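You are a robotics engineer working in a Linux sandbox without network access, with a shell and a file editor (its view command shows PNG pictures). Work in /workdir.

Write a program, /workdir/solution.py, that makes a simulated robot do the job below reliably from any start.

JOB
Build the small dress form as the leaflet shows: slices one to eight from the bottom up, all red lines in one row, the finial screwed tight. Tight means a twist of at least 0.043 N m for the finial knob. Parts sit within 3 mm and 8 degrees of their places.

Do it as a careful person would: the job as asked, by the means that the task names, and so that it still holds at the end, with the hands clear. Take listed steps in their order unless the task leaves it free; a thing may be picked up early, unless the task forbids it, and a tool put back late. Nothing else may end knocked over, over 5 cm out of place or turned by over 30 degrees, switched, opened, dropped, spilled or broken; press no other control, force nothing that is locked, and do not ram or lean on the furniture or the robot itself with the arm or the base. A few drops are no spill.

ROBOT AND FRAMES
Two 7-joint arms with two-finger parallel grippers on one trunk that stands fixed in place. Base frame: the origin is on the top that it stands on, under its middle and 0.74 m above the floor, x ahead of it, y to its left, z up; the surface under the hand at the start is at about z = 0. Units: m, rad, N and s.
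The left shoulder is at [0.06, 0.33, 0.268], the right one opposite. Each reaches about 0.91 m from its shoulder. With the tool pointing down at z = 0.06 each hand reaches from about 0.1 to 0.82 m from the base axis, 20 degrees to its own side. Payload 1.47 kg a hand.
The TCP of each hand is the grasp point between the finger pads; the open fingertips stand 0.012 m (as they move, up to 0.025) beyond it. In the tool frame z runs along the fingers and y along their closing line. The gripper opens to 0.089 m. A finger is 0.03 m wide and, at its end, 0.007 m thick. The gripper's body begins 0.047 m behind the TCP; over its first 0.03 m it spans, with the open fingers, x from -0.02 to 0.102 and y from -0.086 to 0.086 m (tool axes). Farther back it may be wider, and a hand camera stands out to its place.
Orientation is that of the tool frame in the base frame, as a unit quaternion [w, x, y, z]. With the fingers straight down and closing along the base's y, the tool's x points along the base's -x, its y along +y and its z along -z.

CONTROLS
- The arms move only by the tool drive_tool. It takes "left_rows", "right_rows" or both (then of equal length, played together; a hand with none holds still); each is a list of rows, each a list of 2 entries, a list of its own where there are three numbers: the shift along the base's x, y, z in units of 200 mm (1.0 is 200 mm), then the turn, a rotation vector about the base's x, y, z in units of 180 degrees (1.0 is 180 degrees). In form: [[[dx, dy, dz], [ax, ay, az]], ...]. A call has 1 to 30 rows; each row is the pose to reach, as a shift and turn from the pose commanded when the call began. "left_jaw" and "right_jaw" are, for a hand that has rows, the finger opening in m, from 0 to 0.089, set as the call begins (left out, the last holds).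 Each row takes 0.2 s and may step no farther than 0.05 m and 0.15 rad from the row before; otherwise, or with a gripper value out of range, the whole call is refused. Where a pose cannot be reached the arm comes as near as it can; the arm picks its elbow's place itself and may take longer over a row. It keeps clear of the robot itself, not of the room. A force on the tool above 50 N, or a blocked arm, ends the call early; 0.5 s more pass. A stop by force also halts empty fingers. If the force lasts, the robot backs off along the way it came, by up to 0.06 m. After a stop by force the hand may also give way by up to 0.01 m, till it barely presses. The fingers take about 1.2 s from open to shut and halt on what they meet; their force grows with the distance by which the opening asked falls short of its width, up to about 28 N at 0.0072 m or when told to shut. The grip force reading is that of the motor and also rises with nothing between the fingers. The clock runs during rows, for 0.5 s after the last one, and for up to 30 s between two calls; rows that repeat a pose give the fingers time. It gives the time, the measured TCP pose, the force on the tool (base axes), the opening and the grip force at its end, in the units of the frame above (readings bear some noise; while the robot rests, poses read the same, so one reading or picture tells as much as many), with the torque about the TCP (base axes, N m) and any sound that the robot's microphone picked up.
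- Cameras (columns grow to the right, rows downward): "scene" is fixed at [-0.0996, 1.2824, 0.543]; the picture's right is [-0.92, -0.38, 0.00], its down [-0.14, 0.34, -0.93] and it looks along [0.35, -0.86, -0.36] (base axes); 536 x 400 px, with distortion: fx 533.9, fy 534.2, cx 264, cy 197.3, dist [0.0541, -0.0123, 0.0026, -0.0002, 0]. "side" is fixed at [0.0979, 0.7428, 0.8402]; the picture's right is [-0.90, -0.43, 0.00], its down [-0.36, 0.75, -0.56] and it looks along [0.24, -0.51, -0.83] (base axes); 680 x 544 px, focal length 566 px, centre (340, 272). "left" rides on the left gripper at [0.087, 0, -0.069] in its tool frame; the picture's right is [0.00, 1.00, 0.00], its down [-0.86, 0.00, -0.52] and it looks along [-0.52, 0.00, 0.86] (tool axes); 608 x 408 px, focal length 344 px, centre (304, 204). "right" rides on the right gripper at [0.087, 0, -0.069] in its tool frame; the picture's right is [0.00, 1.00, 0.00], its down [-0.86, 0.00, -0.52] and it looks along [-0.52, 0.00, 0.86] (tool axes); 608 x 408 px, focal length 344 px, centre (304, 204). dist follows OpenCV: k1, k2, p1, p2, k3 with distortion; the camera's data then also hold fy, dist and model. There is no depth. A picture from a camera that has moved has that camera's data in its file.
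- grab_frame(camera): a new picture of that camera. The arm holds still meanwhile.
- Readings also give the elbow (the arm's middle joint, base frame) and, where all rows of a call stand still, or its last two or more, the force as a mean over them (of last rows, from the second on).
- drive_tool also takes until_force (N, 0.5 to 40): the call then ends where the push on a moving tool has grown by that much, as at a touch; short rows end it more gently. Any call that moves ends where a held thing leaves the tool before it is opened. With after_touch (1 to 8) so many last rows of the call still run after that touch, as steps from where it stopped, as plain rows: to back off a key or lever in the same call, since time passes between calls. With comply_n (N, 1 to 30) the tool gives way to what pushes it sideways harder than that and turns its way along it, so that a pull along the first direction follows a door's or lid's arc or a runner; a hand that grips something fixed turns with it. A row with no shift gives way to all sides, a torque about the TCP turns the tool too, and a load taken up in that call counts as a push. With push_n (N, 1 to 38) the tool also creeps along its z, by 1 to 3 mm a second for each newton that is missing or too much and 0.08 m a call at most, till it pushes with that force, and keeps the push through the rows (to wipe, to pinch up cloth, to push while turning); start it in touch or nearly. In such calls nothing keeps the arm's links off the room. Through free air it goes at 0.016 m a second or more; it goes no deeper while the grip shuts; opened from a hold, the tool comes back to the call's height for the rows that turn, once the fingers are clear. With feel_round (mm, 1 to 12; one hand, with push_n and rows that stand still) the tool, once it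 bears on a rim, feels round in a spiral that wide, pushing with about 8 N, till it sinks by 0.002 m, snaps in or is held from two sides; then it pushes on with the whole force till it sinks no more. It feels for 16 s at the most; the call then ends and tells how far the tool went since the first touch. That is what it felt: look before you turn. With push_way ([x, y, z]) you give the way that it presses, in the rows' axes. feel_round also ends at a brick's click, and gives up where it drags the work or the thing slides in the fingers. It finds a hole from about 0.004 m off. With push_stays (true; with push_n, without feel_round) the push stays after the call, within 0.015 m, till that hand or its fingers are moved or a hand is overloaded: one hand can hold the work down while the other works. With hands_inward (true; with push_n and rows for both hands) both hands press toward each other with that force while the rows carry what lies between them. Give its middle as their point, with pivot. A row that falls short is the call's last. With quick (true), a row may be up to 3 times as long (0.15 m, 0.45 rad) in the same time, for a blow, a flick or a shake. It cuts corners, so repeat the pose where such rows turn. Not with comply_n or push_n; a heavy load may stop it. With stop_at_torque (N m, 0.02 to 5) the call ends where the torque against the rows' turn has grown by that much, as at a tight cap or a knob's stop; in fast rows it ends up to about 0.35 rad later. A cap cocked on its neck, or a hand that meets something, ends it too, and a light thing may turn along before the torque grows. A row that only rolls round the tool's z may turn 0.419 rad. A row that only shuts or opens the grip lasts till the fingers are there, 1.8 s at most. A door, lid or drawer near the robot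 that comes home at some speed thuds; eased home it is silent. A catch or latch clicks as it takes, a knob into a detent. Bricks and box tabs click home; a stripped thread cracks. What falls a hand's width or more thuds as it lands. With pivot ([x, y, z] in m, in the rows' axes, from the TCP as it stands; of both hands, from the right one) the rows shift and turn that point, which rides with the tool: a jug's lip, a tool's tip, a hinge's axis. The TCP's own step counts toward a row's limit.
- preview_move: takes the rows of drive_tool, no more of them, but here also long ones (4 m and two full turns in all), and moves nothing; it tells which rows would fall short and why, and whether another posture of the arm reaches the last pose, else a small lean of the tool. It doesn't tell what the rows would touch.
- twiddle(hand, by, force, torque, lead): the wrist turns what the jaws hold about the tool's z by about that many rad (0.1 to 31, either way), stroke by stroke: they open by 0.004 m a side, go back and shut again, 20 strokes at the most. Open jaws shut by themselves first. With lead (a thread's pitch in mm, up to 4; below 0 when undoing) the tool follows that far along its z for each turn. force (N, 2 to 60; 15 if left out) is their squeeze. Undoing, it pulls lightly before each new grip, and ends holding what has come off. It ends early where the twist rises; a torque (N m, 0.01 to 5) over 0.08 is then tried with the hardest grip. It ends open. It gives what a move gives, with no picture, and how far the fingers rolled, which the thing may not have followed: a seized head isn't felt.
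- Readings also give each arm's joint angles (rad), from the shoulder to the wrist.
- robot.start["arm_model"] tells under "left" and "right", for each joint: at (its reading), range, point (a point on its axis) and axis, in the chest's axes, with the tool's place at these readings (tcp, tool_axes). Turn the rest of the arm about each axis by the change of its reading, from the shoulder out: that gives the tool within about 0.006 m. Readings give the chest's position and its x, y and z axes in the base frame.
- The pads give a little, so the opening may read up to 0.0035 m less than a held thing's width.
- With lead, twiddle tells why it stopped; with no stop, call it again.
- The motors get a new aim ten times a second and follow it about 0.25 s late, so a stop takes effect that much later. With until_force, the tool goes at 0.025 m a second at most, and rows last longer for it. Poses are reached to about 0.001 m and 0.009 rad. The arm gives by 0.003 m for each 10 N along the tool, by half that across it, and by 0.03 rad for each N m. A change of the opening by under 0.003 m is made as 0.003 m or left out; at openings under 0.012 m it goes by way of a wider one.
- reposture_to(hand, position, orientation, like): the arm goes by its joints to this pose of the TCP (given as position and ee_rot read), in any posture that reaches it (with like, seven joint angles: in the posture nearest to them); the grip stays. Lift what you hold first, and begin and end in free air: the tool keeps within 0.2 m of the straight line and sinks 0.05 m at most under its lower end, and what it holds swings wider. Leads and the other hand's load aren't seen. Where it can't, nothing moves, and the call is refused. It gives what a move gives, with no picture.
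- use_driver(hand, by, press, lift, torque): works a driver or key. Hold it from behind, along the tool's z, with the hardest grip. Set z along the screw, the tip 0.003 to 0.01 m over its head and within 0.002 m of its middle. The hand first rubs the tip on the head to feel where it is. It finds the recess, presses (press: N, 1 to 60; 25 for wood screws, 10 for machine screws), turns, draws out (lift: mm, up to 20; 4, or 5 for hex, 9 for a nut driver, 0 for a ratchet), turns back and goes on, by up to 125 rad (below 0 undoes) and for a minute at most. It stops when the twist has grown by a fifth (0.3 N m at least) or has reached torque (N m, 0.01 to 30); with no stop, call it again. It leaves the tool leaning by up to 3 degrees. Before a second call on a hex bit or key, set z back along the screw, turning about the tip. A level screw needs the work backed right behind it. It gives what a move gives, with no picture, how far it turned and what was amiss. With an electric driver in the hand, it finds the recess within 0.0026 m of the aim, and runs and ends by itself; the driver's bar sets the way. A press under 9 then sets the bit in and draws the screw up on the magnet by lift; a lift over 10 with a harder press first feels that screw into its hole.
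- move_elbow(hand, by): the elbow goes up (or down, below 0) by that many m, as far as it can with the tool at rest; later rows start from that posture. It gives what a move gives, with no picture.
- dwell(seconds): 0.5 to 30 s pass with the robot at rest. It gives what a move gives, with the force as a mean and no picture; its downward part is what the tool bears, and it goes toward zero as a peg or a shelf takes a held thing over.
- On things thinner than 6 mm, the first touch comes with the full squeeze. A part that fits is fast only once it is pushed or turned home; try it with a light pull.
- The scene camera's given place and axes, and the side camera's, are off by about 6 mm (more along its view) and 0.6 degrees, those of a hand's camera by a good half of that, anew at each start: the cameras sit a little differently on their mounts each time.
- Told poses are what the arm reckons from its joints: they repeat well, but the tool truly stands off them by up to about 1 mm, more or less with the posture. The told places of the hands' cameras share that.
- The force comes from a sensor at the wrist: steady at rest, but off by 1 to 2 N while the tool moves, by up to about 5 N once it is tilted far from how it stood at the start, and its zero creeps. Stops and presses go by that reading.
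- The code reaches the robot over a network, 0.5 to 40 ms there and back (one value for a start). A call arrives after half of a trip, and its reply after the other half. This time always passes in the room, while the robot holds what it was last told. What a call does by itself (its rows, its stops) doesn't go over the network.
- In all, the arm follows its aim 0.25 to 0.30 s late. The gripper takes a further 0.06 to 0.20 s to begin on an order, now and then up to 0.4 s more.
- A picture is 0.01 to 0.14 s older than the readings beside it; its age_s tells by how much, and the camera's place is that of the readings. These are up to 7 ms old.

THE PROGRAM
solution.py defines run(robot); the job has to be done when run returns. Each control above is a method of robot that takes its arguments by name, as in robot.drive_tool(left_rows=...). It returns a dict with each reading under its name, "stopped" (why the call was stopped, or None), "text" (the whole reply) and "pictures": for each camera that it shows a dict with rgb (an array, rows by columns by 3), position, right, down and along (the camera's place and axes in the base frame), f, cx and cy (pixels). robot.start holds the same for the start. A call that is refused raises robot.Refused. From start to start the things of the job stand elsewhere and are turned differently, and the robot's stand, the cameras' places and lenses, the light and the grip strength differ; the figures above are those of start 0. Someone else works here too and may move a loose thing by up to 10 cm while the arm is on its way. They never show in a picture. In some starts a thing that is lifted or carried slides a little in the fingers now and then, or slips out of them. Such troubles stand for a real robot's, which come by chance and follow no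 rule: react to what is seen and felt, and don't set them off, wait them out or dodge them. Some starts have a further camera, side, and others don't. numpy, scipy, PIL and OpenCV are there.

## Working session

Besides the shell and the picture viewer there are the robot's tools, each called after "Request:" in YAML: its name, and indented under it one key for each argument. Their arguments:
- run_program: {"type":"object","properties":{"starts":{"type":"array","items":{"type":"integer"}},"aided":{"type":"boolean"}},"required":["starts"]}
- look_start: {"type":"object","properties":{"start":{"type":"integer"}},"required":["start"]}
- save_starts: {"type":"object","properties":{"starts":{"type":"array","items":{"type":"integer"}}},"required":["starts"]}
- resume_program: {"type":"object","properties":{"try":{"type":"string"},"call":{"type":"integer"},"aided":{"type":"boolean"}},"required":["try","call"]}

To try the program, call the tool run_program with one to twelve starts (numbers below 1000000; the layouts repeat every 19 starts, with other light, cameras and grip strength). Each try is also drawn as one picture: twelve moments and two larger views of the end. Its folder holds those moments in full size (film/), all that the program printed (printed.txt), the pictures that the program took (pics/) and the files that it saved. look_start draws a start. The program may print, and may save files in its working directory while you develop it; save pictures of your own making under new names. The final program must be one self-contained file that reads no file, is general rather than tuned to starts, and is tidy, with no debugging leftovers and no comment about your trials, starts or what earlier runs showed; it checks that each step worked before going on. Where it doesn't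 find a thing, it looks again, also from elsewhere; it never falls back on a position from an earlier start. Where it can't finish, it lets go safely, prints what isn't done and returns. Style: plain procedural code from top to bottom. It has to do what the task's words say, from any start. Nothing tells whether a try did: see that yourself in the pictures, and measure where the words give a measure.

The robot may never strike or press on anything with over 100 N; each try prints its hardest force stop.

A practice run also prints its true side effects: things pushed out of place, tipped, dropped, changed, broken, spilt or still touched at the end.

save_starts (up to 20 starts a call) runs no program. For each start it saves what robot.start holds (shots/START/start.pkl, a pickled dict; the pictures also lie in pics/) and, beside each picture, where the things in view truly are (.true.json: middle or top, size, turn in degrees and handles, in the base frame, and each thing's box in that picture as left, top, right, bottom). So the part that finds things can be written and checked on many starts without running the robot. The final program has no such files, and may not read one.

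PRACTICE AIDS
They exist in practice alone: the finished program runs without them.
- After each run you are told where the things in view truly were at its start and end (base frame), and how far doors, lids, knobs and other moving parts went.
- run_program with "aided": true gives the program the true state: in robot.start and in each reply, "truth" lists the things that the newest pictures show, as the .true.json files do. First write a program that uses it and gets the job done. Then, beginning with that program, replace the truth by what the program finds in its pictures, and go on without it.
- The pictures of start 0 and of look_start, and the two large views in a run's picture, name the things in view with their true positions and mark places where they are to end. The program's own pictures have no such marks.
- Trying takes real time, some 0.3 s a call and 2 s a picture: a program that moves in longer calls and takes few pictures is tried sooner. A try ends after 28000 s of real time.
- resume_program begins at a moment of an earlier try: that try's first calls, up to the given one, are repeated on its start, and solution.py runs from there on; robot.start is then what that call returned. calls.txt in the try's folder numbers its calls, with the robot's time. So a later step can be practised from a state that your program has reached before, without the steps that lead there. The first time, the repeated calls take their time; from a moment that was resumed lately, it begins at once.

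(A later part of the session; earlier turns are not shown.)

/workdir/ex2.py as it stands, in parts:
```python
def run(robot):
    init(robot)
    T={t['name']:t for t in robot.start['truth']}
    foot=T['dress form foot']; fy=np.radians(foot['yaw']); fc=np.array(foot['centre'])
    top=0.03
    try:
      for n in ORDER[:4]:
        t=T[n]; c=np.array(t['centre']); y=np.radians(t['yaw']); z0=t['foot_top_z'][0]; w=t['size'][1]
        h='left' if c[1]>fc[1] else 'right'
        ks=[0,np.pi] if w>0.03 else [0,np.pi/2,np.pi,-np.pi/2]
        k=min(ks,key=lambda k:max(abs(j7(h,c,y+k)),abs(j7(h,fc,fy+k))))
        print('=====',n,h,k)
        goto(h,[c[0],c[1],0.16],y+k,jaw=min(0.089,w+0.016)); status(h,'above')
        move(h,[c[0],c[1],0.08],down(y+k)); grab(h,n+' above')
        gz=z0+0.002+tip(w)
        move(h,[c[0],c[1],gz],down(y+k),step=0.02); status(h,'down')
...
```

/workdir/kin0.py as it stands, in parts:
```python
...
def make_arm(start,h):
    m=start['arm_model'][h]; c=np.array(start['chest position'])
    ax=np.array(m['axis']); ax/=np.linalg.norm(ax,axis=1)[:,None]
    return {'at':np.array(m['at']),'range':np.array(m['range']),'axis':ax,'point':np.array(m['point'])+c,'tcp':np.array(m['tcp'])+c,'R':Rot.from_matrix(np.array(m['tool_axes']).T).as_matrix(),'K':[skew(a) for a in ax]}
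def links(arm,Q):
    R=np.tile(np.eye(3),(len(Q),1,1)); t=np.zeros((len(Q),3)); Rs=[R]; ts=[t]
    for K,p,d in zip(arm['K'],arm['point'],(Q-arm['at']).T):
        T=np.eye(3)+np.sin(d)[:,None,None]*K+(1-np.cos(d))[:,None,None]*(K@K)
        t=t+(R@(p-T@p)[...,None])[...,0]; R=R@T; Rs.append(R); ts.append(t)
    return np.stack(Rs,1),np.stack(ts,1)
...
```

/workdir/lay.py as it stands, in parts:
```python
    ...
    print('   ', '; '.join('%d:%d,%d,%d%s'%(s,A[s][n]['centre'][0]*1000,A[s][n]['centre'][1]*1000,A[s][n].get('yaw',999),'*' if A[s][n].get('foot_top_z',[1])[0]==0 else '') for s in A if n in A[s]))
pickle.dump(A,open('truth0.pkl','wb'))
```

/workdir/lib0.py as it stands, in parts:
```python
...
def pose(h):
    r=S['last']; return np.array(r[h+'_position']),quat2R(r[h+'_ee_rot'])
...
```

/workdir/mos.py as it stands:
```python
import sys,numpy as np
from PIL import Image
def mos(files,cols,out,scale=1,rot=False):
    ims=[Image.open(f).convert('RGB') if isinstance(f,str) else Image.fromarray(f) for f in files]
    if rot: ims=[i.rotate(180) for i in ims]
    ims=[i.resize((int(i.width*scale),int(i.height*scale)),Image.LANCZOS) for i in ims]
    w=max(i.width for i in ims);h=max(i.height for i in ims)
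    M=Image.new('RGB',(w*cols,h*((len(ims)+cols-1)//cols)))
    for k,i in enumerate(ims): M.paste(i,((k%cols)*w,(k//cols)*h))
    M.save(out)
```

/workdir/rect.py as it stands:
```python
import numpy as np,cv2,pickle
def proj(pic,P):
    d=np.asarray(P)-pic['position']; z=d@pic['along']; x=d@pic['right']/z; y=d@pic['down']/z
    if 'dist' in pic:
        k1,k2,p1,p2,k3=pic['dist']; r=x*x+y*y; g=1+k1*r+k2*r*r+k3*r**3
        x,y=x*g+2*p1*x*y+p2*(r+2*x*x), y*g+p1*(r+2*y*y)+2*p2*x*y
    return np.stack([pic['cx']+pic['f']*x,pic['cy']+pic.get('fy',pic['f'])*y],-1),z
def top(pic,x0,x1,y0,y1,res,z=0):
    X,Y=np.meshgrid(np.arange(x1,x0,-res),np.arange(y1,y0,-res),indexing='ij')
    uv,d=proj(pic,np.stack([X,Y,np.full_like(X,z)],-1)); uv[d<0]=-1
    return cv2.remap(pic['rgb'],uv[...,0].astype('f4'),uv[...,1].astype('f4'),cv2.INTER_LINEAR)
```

Request:
run_program:
  starts: [4]
  aided: true

```text
start 4: the program ran to its end; ended at 32 s after 31 calls; force stops 0; side effects: none; picture: runs/005_start4/film.png
truly, at the start (base frame, m): dress form foot middle [0.278, 0.213, 0.015], turned -135.0 degrees; turned stem middle [0.157, 0.067, 0.018], turned 121.0 degrees; oval plate middle [0.272, 0.373, 0.016], turned -90.0 degrees; thigh slice middle [0.359, 0.047, 0.019], turned -86.0 degrees; hip slice middle [0.445, 0.497, 0.019], turned -97.0 degrees; high hip slice middle [0.444, -0.077, 0.019], turned -81.0 degrees; waist slice middle [0.361, 0.345, 0.019], turned -105.0 degrees; midriff slice middle [0.32, -0.057, 0.019], turned 121.0 degrees; bust slice middle [0.161, 0.482, 0.013], turned -59.0 degrees; chest slice middle [0.438, 0.047, 0.019], turned -88.0 degrees; shoulder slice middle [0.356, 0.497, 0.019], turned -82.0 degrees; neck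 block middle [0.425, 0.366, 0.018], turned 154.0 degrees; finial knob middle [0.218, -0.162, 0.011], turned 57.0 degrees; yellow t-shirt middle [0.341, 0.757, 0.032], its own corners (two of the hem, then the upper outer ends) [[0.337, 0.836, 0.001], [0.345, 0.764, 0.001], [0.243, 0.708, 0.001], [0.418, 0.812, 0.001]], the middle of its top edge [0.318, 0.673, 0.005], 20% lying open; stem tray middle [0.357, -0.015, 0.005], turned -90.0 degrees; dress form leaflet middle [0.619, 0.255, 0.133], turned -94.0 degrees
truly, at the end (base frame, m): dress form foot middle [0.278, 0.213, 0.015], turned -135.0 degrees; turned stem middle [0.157, 0.067, 0.018], turned 121.0 degrees; oval plate middle [0.272, 0.373, 0.016], turned -90.0 degrees; thigh slice middle [0.359, 0.047, 0.019], turned -86.0 degrees; hip slice middle [0.445, 0.497, 0.019], turned -97.0 degrees; high hip slice middle [0.444, -0.077, 0.019], turned -81.0 degrees; waist slice middle [0.361, 0.345, 0.019], turned -105.0 degrees; midriff slice middle [0.32, -0.057, 0.019], turned 121.0 degrees; bust slice middle [0.161, 0.482, 0.013], turned -59.0 degrees; chest slice middle [0.438, 0.047, 0.019], turned -88.0 degrees; shoulder slice middle [0.356, 0.497, 0.019], turned -82.0 degrees; neck block middle [0.425, 0.366, 0.018], turned 154.0 degrees; finial knob middle [0.218, -0.162, 0.011], turned 57.0 degrees; slice tray middle [0.357, 0.435, 0.005], turned -90.0 degrees; dress form leaflet middle [0.619, 0.255, 0.133], turned -94.0 degrees; yellow t-shirt middle [0.341, 0.757, 0.032], its own corners (two of the hem, then the upper outer ends) [[0.337, 0.836, 0.001], [0.345, 0.764, 0.001], [0.243, 0.708, 0.001], [0.418, 0.812, 0.001]], the middle of its top edge [0.318, 0.673, 0.005], 20% lying open
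jump right True like [0.1, -0.61, 0.0, 2.38, -0.0, 1.37, 1.67] got-like 0.017 dq 4.1 T 5.4 real 5.36 err [ 0.3  0.3 -0.3] fk [0.3 0.1 0.6]
jump right True like [-0.1, -0.61, 0.0, 2.38, -0.0, 1.37, -1.67] got-like 0.007 dq 3.35 T 4.6 real 4.15 err [ 0.   0.4 -0.3] fk [0.1 0.2 0.1]
jump right True like [0.0, -0.55, 0.0, 2.34, -0.0, 1.35, 0.0] got-like 0.005 dq 1.67 T 2.7 real 2.34 err [-0.4 -0.1  0.2] fk [ 0.2 -0.1  0. ]
jump left True like [-0.56, -0.54, 0.0, 2.47, 0.0, 1.21, -1.7] got-like 0.047 dq 3.75 T 5.0 real 3.71 err [ 0.  -0.1  0.3] fk [ 0.6 -0.4  0.5]
jump left True like [0.5, -0.8, 0.0, 2.49, 0.0, 1.46, 1.14] got-like 0.014 dq 2.82 T 4.0 real 4.09 err [-0.1  0.3  0. ] fk [ 0.2  0.5 -0.3]
jump left True like [1.11, -0.56, 0.0, 2.49, 0.0, 1.21, 1.11] got-like 0.044 dq 0.62 T 1.5 real 1.21 err [-0.3 -0.1 -0.3] fk [-0.2  0.1 -0.3]
jump left True like [1.16, -0.79, 0.0, 2.77, 0.0, 1.16, -0.41] got-like 0.017 dq 1.5 T 2.6 real 2.74 err [-0.3 -0.3 -0.4] fk [ 0.2 -0.2  0.5]
jump left True like [-0.99, -0.57, 0.0, 2.85, 0.0, 1.21, -2.01] got-like 0.016 dq 2.13 T 3.3 real 3.83 err [-0.1 -0.1 -0.5] fk [ 0.2 -0.3  0.1]
jump left True like [-0.34, -0.38, 0.0, 2.36, 0.0, 1.17, -0.34] got-like 0.007 dq 1.68 T 2.8 real 3.25 err [ 0.5 -0.1  0.3] fk [ 0.2 -0.8  0.4]
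```

```bash
cd /workdir; python3 -c "
from mos import *
import pickle
L=pickle.load(open('runs/005_start4/log.pkl','rb'))
print([(i,l['cam']) for i,l in enumerate(L)])
mos([l['pic']['rgb'] for l in L if l['cam'] in('left','right')],3,'v/a.png',1)
"
```

```text
[(0, 'right'), (1, 'scene'), (2, 'side'), (3, 'right'), (4, 'scene'), (5, 'side'), (6, 'right'), (7, 'left'), (8, 'scene'), (9, 'side'), (10, 'left'), (11, 'scene'), (12, 'side'), (13, 'left'), (14, 'scene'), (15, 'side'), (16, 'left'), (17, 'scene'), (18, 'side'), (19, 'left'), (20, 'scene'), (21, 'side')]
```

View /workdir/v/a.png

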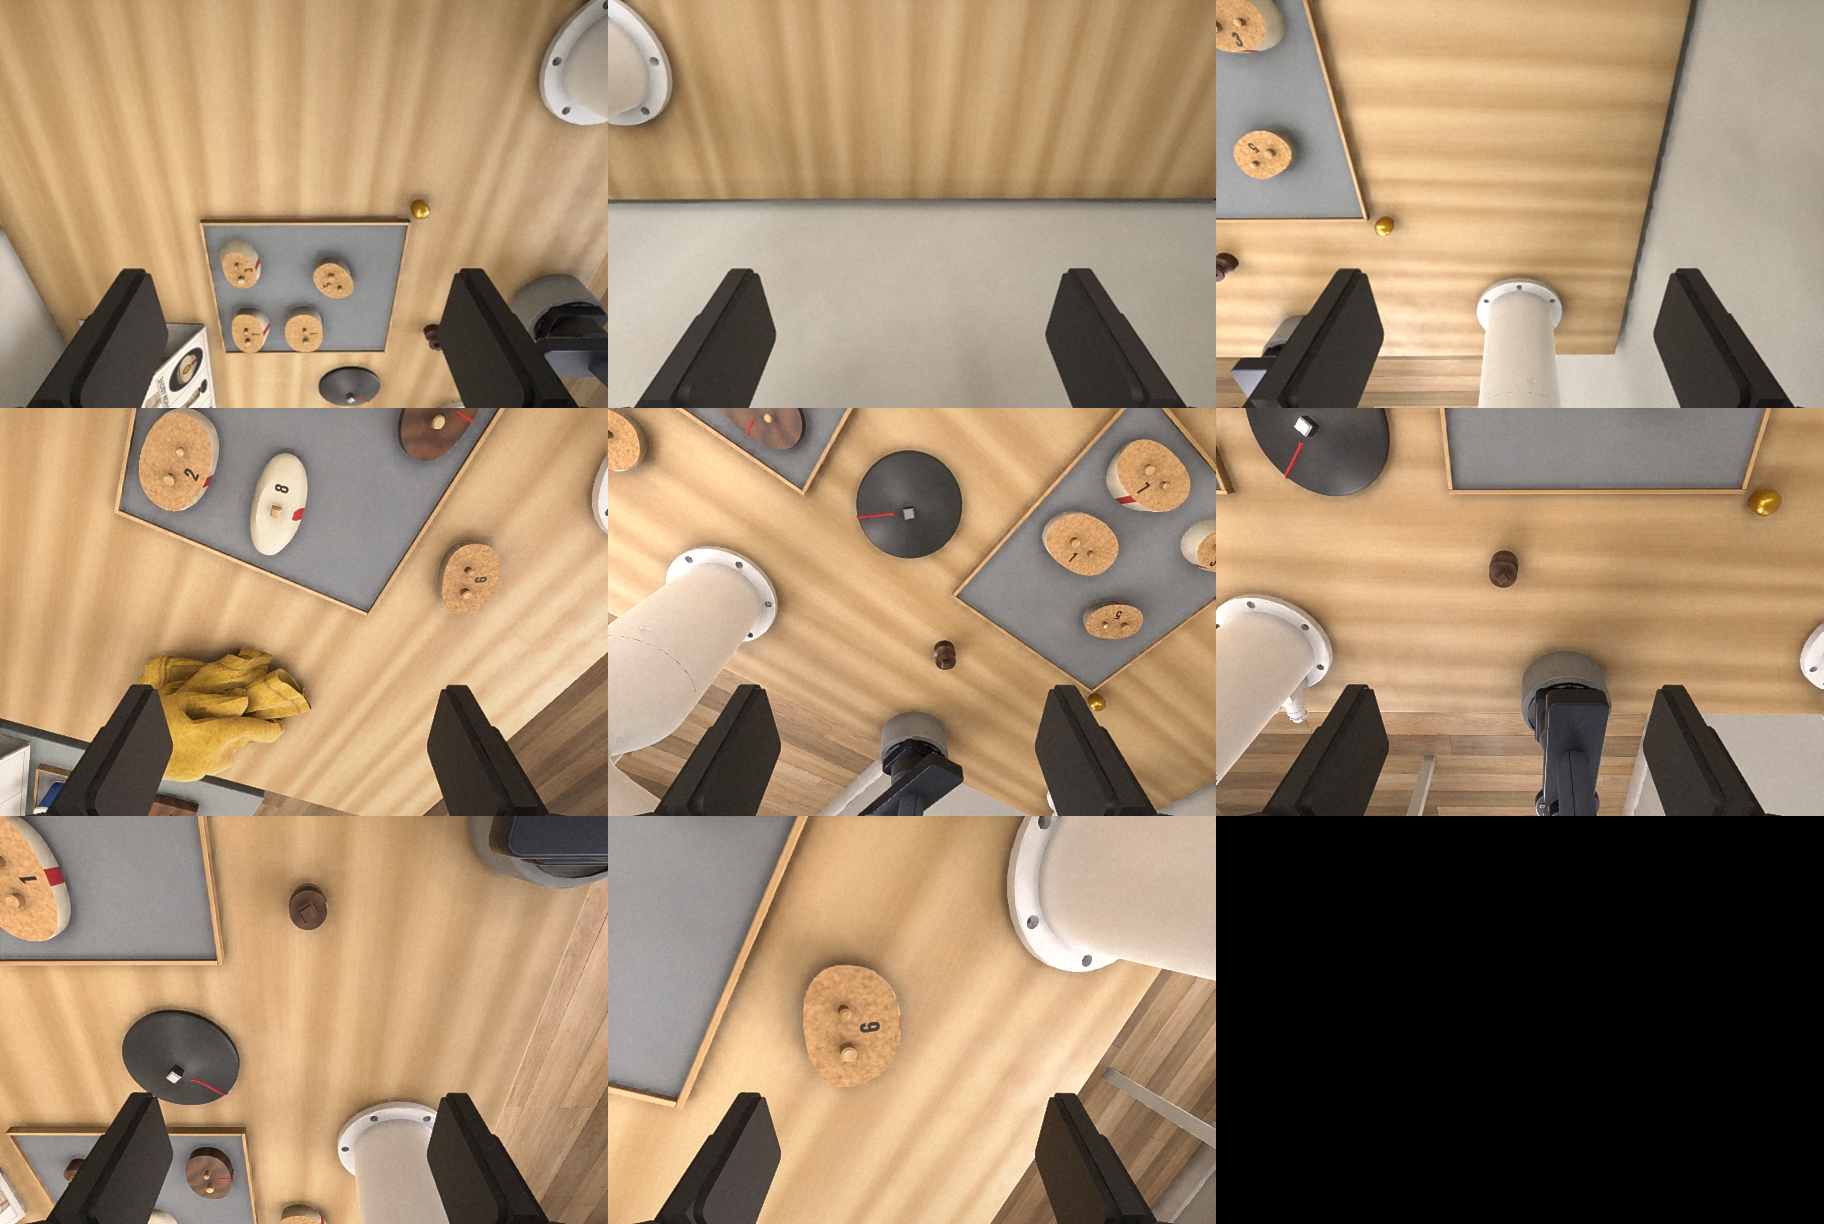

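```bash
cd /workdir; cat > ov.py <<'E'
exec(open('lib0.py').read()); exec(open('kin0.py').read())
from rect import proj
from mos import mos
def unit(v): return v/np.linalg.norm(v)
def rods(arm):
    P,A=arm['point'],arm['axis']; Sh,E,W=P[1],P[3],P[4]; z=np.array([0,0,1.])
    u=unit(P[2]-Sh); f=A[4]*np.sign(A[4]@(W-E))
    T=lambda *x: arm['tcp']+arm['R']@x
    return [(0,Sh-0.24*z,Sh-0.11*z,0.052),(1,Sh-0.08*z,Sh,0.052),(1,Sh,Sh+0.07*A[1],0.052),
      (2,Sh+0.075*A[1],Sh+0.075*A[1]+0.09*u,0.048),(2,Sh+0.075*A[1]+0.09*u,Sh+0.15*u,0.048),
      (3,Sh+0.15*u,Sh+0.21*u,0.05),(3,Sh+0.21*u,E,0.048),(3,E,E-0.06*A[3],0.048),
      (4,E-0.06*A[3],W-0.25*f-0.05*A[3],0.046),(4,W-0.25*f-0.05*A[3],W-0.19*f,0.046),
      (5,W-0.19*f,W-0.12*f,0.044),(5,W-0.12*f,W+0.055*A[5],0.04),(6,W,T(0,0,-0.26),0.044),(6,T(0,0,-0.26),T(0,0,-0.19),0.044),
      (7,T(0,0,-0.19),T(0,0,-0.12),0.048),(7,T(0,-0.03,-0.09),T(0,0.03,-0.09),0.04),(7,T(0,-0.062,-0.055),T(0,0.062,-0.055),0.024),
      (7,T(0.04,0,-0.11),T(0.09,0,-0.075),0.012),(7,T(0.092,0,-0.078),T(0.092,0,-0.078),0.024),(7,T(0,-0.05,-0.03),T(0,-0.05,0),0.016),(7,T(0,0.05,-0.03),T(0,0.05,0),0.016)]
def balls(arm):
    out=[]
    for k,a,b,r in rods(arm):
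        for s in np.linspace(0,1,int(np.ceil(np.linalg.norm(b-a)/max(r*0.8,0.02)))+1): out.append([k,*(a+s*(b-a)),r])
    return np.array(out)
PED=[([0,0,0.02],[0,0,0.06],0.055),([-0.07,0,0.105],[0.085,0,0.105],0.03),([0.02,0,0.12],[-0.2,0,0.9],0.022)]
if __name__=='__main__':
    st=pickle.load(open('shots/4/start.pkl','rb')); arms={h:make_arm(st,h) for h in('left','right')}
    L=pickle.load(open('runs/005_start4/log.pkl','rb'))
    items=[(L[i]['pic'],L[i]['read'],arms) for i in (9,12,21,17)]
    for s,c in((3,'scene'),(14,'scene')):
        st=pickle.load(open(f'shots/{s}/start.pkl','rb')); items.append((st['pictures'][c],st,{h:make_arm(st,h) for h in('left','right')}))
    ims=[]
    for pic,rd,arms in items:
        im=pic['rgb'].copy(); allb=[]
        for h in arms:
            B=balls(arms[h]); R,t=links(arms[h],np.array([rd[h+'_joint angles']])); k=B[:,0].astype(int)
            C=(R[0,k]@B[:,1:4,None])[...,0]+t[0,k]; allb+=[(c,r) for c,r in zip(C,B[:,4])]
        for a,b,r in PED:
            allb+=[(np.array(a)+s*(np.array(b)-a),r) for s in np.linspace(0,1,int(np.linalg.norm(np.array(b)-a)/0.03)+2)]
        for c,r in allb:
            uv,z=proj(pic,c)
            if z>0.15 and abs(uv).max()<2000: cv2.circle(im,tuple(int(x) for x in uv),int(pic['f']*r/z),(0,160,255),1,cv2.LINE_AA)
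        ims.append(im)
    mos(ims,3,'v/a.png',1)
E
python3 ov.py
```

```text
(no output)
```

View /workdir/v/a.png

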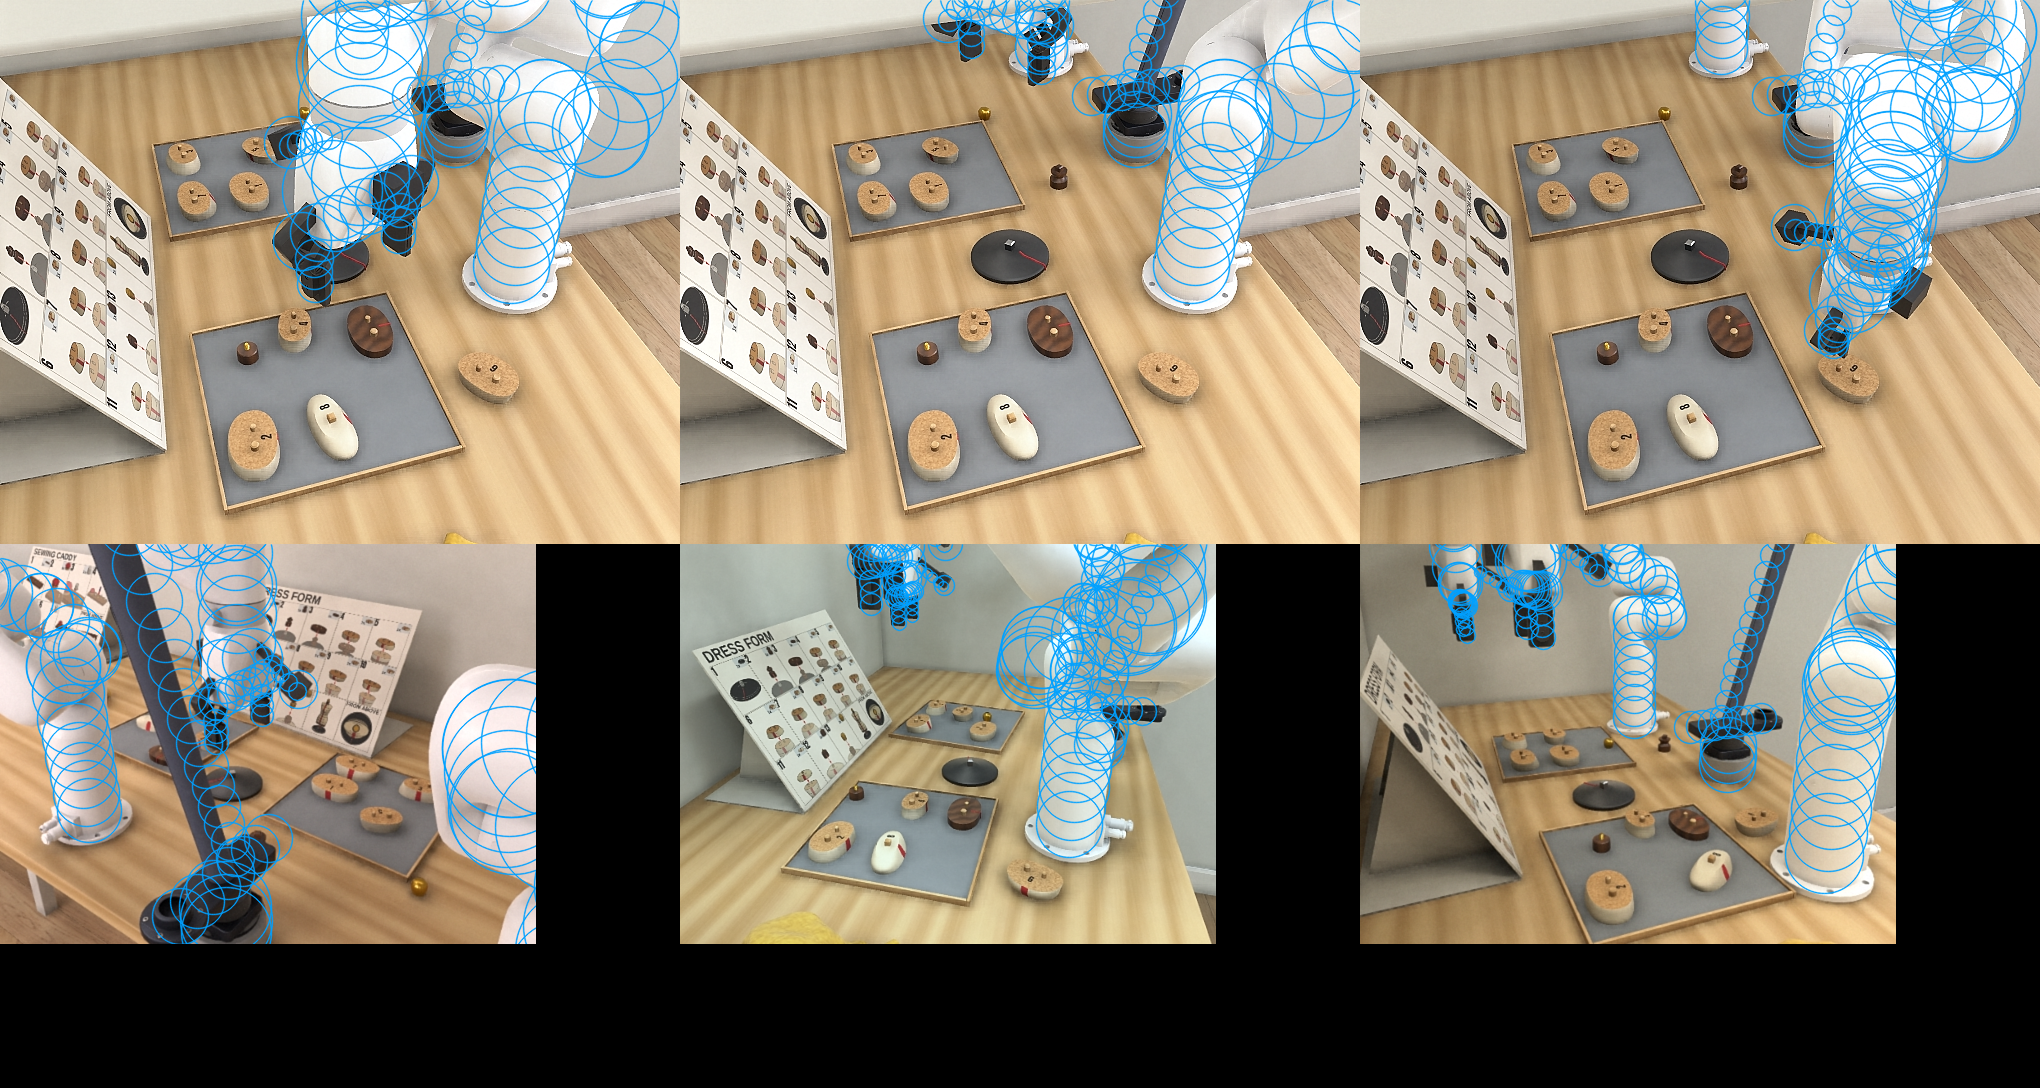

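```bash
mkdir -p /workdir/src; cd /workdir; cat > src/a_head.py <<'E'
"""Builds the small dress form: stem, plate, slices one to eight, neck block and finial on the foot.

Each hand camera is calibrated on the spot. Parts are found in a survey and measured by fitting their
outlines to close pictures: before the grasp, in the fingers, and on the form. Units: m, rad, N.
"""
import cv2
import numpy as np
from scipy.spatial.distance import cdist
from scipy.spatial.transform import Rotation

HANDS = ("left", "right")
UP = np.array([0.0, 0.0, 1.0])
OPEN = 0.089

E
cat > src/b_geom.py <<'E'

# ---------------------------------------------------------------- poses (4 x 4 matrices)

def shift(x, y, z):
    T = np.eye(4)
    T[:3, 3] = x, y, z
    return T


def turn(x, y, z):
    T = np.eye(4)
    T[:3, :3] = Rotation.from_rotvec([x, y, z]).as_matrix()
    return T


def inverse(T):
    return np.linalg.inv(T)


def apply(T, points):
    return np.asarray(points) @ T[:3, :3].T + T[:3, 3]


def rotvec(T):
    return Rotation.from_matrix(T[..., :3, :3]).as_rotvec()


def wrap(angle, period=2 * np.pi):
    return (angle + period / 2) % period - period / 2


def unit(v):
    return v / np.maximum(np.linalg.norm(v, axis=-1, keepdims=True), 1e-12)


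def upright(x, y, z, yaw):
    return shift(x, y, z) @ turn(0, 0, yaw)


def pointing_down(x, y, z, yaw, lean=0.0):
    """A tool pose. Its camera looks along yaw; lean tips the tool about the fingers' closing line."""
    return upright(x, y, z, yaw) @ turn(0, np.pi + lean, 0)


def yaw_of(T):
    return np.arctan2(-T[0, 1], T[1, 1])


def tilt_of(T):
    return np.arccos(np.clip(T[2, 2], -1, 1))


def fingertip(width):
    """How far the fingertips stand beyond the TCP: the fingers ride on 55 mm links."""
    return np.sqrt(0.055 ** 2 - (width / 2 - 0.009) ** 2) - 0.030

E
cat > src/c_kin.py <<'E'

# ---------------------------------------------------------------- arm model and clearances

def ball_row(a, b, radius):
    a, b = np.asarray(a, float), np.asarray(b, float)
    count = int(np.ceil(np.linalg.norm(b - a) / max(0.9 * radius, 0.015))) + 1
    return np.column_stack([np.linspace(a, b, count), np.full(count, radius)])


def pedestal_balls():
    """The robot's own camera stand between the arms."""
    return np.vstack([ball_row([0, 0, 0.01], [0, 0, 0.045], 0.055),
                      ball_row([-0.07, 0, 0.105], [0.075, 0, 0.105], 0.03),
                      ball_row([0.02, 0, 0.12], [-0.25, 0, 0.9], 0.02)])


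def build_arm(start, hand):
    """The arm's joints, and balls (link, x, y, z, radius) that cover it in its reference posture."""
    model = start["arm_model"][hand]
    axis = unit(np.array(model["axis"]))
    point = np.array(model["point"]) + start["chest position"]
    tool = shift(*np.add(model["tcp"], start["chest position"]))
    tool[:3, :3] = Rotation.from_matrix(np.array(model["tool_axes"]).T).as_matrix()
    shoulder, elbow, wrist = point[1], point[3], point[4]
    upper = unit(point[2] - shoulder)
    fore = axis[4] * np.sign(axis[4] @ (wrist - elbow))
    side2, side4, side6 = axis[1::2] * axis[0, 2]
    rods = [(0, shoulder - 0.24 * UP, shoulder - 0.11 * UP, 0.05),
            (1, shoulder - 0.07 * UP, shoulder, 0.052),
            (1, shoulder, shoulder + 0.07 * side2, 0.052),
            (2, shoulder + 0.075 * side2, shoulder + 0.075 * side2 + 0.1 * upper, 0.048),
            (2, shoulder + 0.075 * side2 + 0.1 * upper, shoulder + 0.15 * upper, 0.048),
            (3, shoulder + 0.2 * upper, elbow, 0.05),
            (3, elbow, elbow - 0.06 * side4, 0.048),
            (4, elbow - 0.06 * side4, wrist - 0.25 * fore - 0.05 * side4, 0.046),
            (4, wrist - 0.25 * fore - 0.05 * side4, wrist - 0.19 * fore, 0.046),
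            (5, wrist - 0.15 * fore, wrist + 0.055 * side6, 0.042),
            (6, wrist, apply(tool, [0, 0, -0.26]), 0.044)]
    for a, b, radius in [([0, 0, -0.22], [0, 0, -0.12], 0.046),
                         ([0, -0.025, -0.09], [0, 0.025, -0.09], 0.04),
                         ([0, -0.06, -0.055], [0, 0.06, -0.055], 0.026),
                         ([-0.055, -0.015, -0.11], [-0.055, 0.015, -0.11], 0.03),
                         ([0.05, 0, -0.105], [0.09, 0, -0.078], 0.025),
                         ([0, -0.042, -0.025], [0, 0.042, -0.025], 0.018),
                         ([0, -0.033, 0.004], [0, 0.033, 0.004], 0.018)]:
        rods.append((7, apply(tool, a), apply(tool, b), radius))
    balls = np.array([[link, *ball] for link, a, b, radius in rods for ball in ball_row(a, b, radius)])
    return {"axis": axis, "point": point, "tool": tool, "at": np.array(model["at"]),
            "range": np.array(model["range"]), "link": balls[:, 0].astype(int), "balls": balls[:, 1:]}


def link_frames(arm, Q):
    """For each row of joint angles, the motion of links 0 to 7 from the reference posture."""
    frames = [np.tile(np.eye(4), (len(Q), 1, 1))]
    for axis, point, angle in zip(arm["axis"], arm["point"], (Q - arm["at"]).T):
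        K = np.cross(np.eye(3), axis)
        step = frames[0].copy()
        step[:, :3, :3] += np.sin(angle)[:, None, None] * K + (1 - np.cos(angle))[:, None, None] * (K @ K)
        step[:, :3, 3] = point - step[:, :3, :3] @ point
        frames.append(frames[-1] @ step)
    return np.stack(frames, 1)


def tool_poses(arm, Q):
    return link_frames(arm, np.atleast_2d(Q))[:, 7] @ arm["tool"]


def ball_centres(arm, Q):
    frames = link_frames(arm, np.atleast_2d(Q))[:, arm["link"]]
    return (frames[..., :3, :3] @ arm["balls"][:, :3, None])[..., 0] + frames[..., :3, 3]


def solve_joints(arm, goals, swivel):
    """Joint angles for tool poses, elbow up, with joint 3 held at swivel; and which of them are valid."""
    away = goals[:, :3, 3] - 0.25 * goals[:, :3, 2] - arm["point"][0]
    bearing = np.arctan2(away[:, 1], away[:, 0])
    Q = np.tile([0, -0.4, 0, 2.3, 0, 1.1, 0], (len(goals), 1))
    Q[:, 2] = swivel
    Q[:, 0] = bearing * arm["axis"][0, 2] - Q[:, 2]
    Q[:, 6] = (bearing - np.arctan2(-goals[:, 0, 1], goals[:, 1, 1]) + np.pi) * arm["axis"][0, 2]
    for _ in range(20):
        frames = link_frames(arm, Q)
        now = frames[:, 7] @ arm["tool"]
        error = np.hstack([(goals - now)[:, :3, 3], 0.2 * rotvec(goals @ now.transpose(0, 2, 1) * 0 + turn_between(now, goals))])
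        axes = (frames[:, :7, :3, :3] @ arm["axis"][..., None])[..., 0]
        points = (frames[:, :7, :3, :3] @ arm["point"][..., None])[..., 0] + frames[:, :7, :3, 3]
        J = np.concatenate([np.cross(axes, now[:, None, :3, 3] - points), 0.2 * axes], 2)
        J[:, 2] = 0
        step = (J @ np.linalg.solve(J.transpose(0, 2, 1) @ J + 1e-5 * np.eye(6), error[..., None]))[..., 0]
        Q += step / np.maximum(1, np.abs(step).max(1) / 0.4)[:, None]
    Q[:, ::2] = wrap(Q[:, ::2])
    inside = (Q > arm["range"][:, 0] + 0.06) & (Q < arm["range"][:, 1] - 0.06)
    return Q, inside.all(1) & (np.linalg.norm(error, axis=1) < 0.001)


def turn_between(a, b):
    return b @ np.linalg.inv(a)
E
sed -i 's/0.2 \* rotvec(goals @ now.transpose(0, 2, 1) \* 0 + turn_between(now, goals))/0.2 * rotvec(goals @ inverse(now))/' src/c_kin.py
python3 - <<'E'
s=open('/workdir/src/c_kin.py').read()
s=s[:s.index('def turn_between')]
s+='''def ball_gaps(centres, radii, others):
    """For each posture, the least distance between its balls and fixed balls (x, y, z, radius)."""
    distance = cdist(centres.reshape(-1, 3), others[:, :3]) - others[:, 3]
    return (distance.min(1).reshape(centres.shape[:2]) - radii).min(1)


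def clearance(job, hand, Q):
    """For each posture, how far the arm stays from the robot, the walls, the leaflet and the form."""
    arm, room = job["arm"][hand], job["room"]
    other = other_hand(hand)
    centres, radii, link = ball_centres(arm, Q), arm["balls"][:, 3], arm["link"]
    far_arm = job["arm"][other]
    fixed = np.column_stack([ball_centres(far_arm, joints(job, other))[0], far_arm["balls"][:, 3]])
    gaps = [ball_gaps(centres[:, link > 0], radii[link > 0], np.vstack([fixed, pedestal_balls()])) - 0.01]
    inner, outer = link <= 2, link >= 5
    apart = np.linalg.norm(centres[:, inner, None] - centres[:, None, outer], axis=3)
    gaps.append((apart - radii[inner, None] - radii[outer]).min((1, 2)) - 0.01)
    x, y, z = centres[:, link > 0].transpose(2, 0, 1)
    leaflet = np.maximum(0.81 * (room["leaflet"] - x) + 0.59 * z, room["leaflet"] - x)
    distance = np.minimum.reduce([y - room["right wall"], room["leaflet"] + 0.21 - x, leaflet,
                                  np.maximum(room["left end"] - y, z - 0.13)])
    gaps.append((distance - radii[link > 0]).min(1))
    return np.min(gaps, 0)


def other_hand(hand):
    return HANDS[1 - HANDS.index(hand)]


def joints(job, hand):
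    return np.array(job["now"][hand + "_joint angles"])

'''
open('/workdir/src/c_kin.py','w').write(s)
E
cat > feas.py <<'E'
import pickle,time
for f in('a_head','b_geom','c_kin'): exec(open(f'src/{f}.py').read())
A=pickle.load(open('truth0.pkl','rb'))
ORDER=['turned stem','oval plate','thigh slice','hip slice','high hip slice','waist slice','midriff slice','bust slice','chest slice','shoulder slice','neck block','finial knob']
Z=dict(zip(ORDER,[.018,.046]+[.058+.018*i for i in range(8)]+[.202,.22]))
SW=[0,-.5,.5,-1,1]
def best(job,h,goals):
    G=np.repeat(np.array(goals),len(SW),0); sw=np.tile(SW,len(goals))
    Q,ok=solve_joints(job['arm'][h],G,sw); g=np.full(len(G),-1.); 
    if ok.any(): g[ok]=clearance(job,h,Q[ok])
    return g.reshape(len(goals),-1).max(1)
for s in range(19):
    st=pickle.load(open(f'shots/{s}/start.pkl','rb')); T=A[s]; fc=T['dress form foot']['centre']; fy=np.radians(T['dress form foot']['yaw'])
    job={'arm':{h:build_arm(st,h) for h in HANDS},'now':dict(st),'room':{'leaflet':T['dress form leaflet']['centre'][0]-0.105,'right wall':fc[1]-0.70,'left end':fc[1]+0.45}}
    for h,sg in zip(HANDS,(1,-1)):
        Q,ok=solve_joints(job['arm'][h],np.array([pointing_down(0.36,fc[1]+sg*0.42,0.3,np.pi)]),0); job['now'][h+'_joint angles']=Q[0]; assert ok[0]
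    out=[]
    for n in ORDER:
        c=T[n]['centre']; y=np.radians(T[n]['yaw']); z0=T[n]['foot_top_z'][0]; rnd=T[n]['size'][1]<0.03
        cand=[(f+k,l) for f in range(-90,90,15) for k in (0,180) for l in (0,10,-10,20,-20,30,-30,40,-40)]
        cost=np.array([(0 if rnd else abs(wrap(f,180)))+abs(l)*1.5 for f,l in cand])
        res=[]
        for h in HANDS:
          for sel in (cost==0,cost>0):
            cs=[c_ for c_,k in zip(cand,sel) if k]
            G=[pointing_down(0,0,0.003+0.015*abs(np.sin(np.radians(l))),np.radians(f),np.radians(l))@shift(0,0,-0.022) for f,l in cs]
            P=upright(c[0],c[1],z0,y); F=upright(fc[0],fc[1],Z[n],fy)
            g1=np.minimum(best(job,h,[P@g for g in G]),best(job,h,[shift(0,0,0.05)@P@g for g in G])); g2=best(job,h,[F@g for g in G])
            res+=[(cc,-min(a,b),h[0],f,l,round(a*1000),round(b*1000)) for cc,(f,l),a,b in zip(cost[sel],cs,g1,g2) if a>0.01]
            if any(r[0]==0 and r[1]<-0.01 for r in res): break
          else: continue
          break
        res.sort(); d=[r for r in res if r[1]<-0.01]
        if not d or d[0][0]>0: out.append(f"{n}: pick {res[0][2:] if res else None} direct {d[0][2:] if d else None}")
    print(s,'; '.join(out),flush=True)
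E
time python3 feas.py
```

```text
0 oval plate: pick ('r', 15, 10, 17, 114) direct ('r', 15, 10, 17, 114); bust slice: pick ('l', 180, 10, 47, 135) direct ('l', 180, 10, 47, 135); shoulder slice: pick ('l', 0, -30, 26, 164) direct ('l', 0, -30, 26, 164)
1 bust slice: pick ('r', 180, 10, 29, 135) direct ('r', 180, 10, 29, 135)
2 turned stem: pick ('l', -90, 10, 15, 104) direct ('l', -90, 10, 15, 104); bust slice: pick ('l', 180, -20, 23, 96) direct ('l', 180, -20, 23, 96)
3 turned stem: pick None direct None; oval plate: pick ('r', 15, 10, 17, 87) direct ('r', 15, 10, 17, 87); bust slice: pick ('l', -15, 30, 14, 135) direct ('l', -15, 30, 14, 135)
4 turned stem: pick ('r', -30, 10, 20, 40) direct ('r', -30, 10, 20, 40); bust slice: pick ('l', 180, 20, 53, 106) direct ('l', 180, 20, 53, 106)
5 shoulder slice: pick ('r', 0, 20, 10, 140) direct ('r', 0, 20, 10, 140)
6 oval plate: pick ('r', 15, 10, 18, 56) direct ('r', 15, 10, 18, 56); bust slice: pick ('l', 165, -30, 16, 107) direct ('l', 165, -30, 16, 107)
7 turned stem: pick ('l', -75, 10, 22, 37) direct ('l', -75, 10, 22, 37); high hip slice: pick ('l', 0, 30, 21, 31) direct ('l', 0, 30, 21, 31); bust slice: pick ('l', 180, -30, 22, 73) direct ('l', 180, -30, 22, 73); shoulder slice: pick ('r', 0, 10, 17, 96) direct ('r', 0, 10, 17, 96); finial knob: pick ('l', 45, 10, 32, 78) direct ('l', 45, 10, 32, 78)
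8 
9 turned stem: pick None direct None; oval plate: pick ('l', -15, -30, 24, 24) direct ('l', -15, -30, 24, 24); waist slice: pick ('l', 180, 10, 22, 55) direct ('l', 180, 10, 22, 55); bust slice: pick ('l', 0, -30, 31, 32) direct ('l', 0, -30, 31, 32)
10 bust slice: pick ('l', 180, -20, 13, 77) direct ('l', 180, -20, 13, 77); finial knob: pick ('r', 0, -10, 31, 180) direct ('r', 0, -10, 31, 180)
11 bust slice: pick ('l', 180, -20, 16, 154) direct ('l', 180, -20, 16, 154)
12 turned stem: pick ('r', -60, -20, 12, 87) direct ('r', -60, -20, 12, 87)
13 bust slice: pick ('r', 210, 20, 20, 140) direct ('r', 210, 20, 20, 140)
14 turned stem: pick ('l', 180, 10, 23, 40) direct ('l', 180, 10, 23, 40); bust slice: pick ('l', 180, 30, 14, 83) direct ('l', 180, 30, 14, 83); shoulder slice: pick ('r', -15, -10, 18, 117) direct ('r', -15, -10, 18, 117); finial knob: pick ('l', 135, 10, 26, 83) direct ('l', 135, 10, 26, 83)
15 shoulder slice: pick ('l', -15, -20, 24, 107) direct ('l', -15, -20, 24, 107)
16 turned stem: pick ('r', 105, -30, 23, 67) direct ('r', 105, -30, 23, 67); bust slice: pick ('l', 180, -20, 48, 137) direct ('l', 180, -20, 48, 137)
17 oval plate: pick ('r', 15, 10, 17, 105) direct ('r', 15, 10, 17, 105); bust slice: pick ('l', 180, 30, 18, 150) direct ('l', 180, 30, 18, 150)
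18 bust slice: pick ('r', 0, 20, 11, 144) direct ('r', 0, 20, 11, 144)
real	1m19.921s
user	1m13.393s
sys	0m6.184s
```

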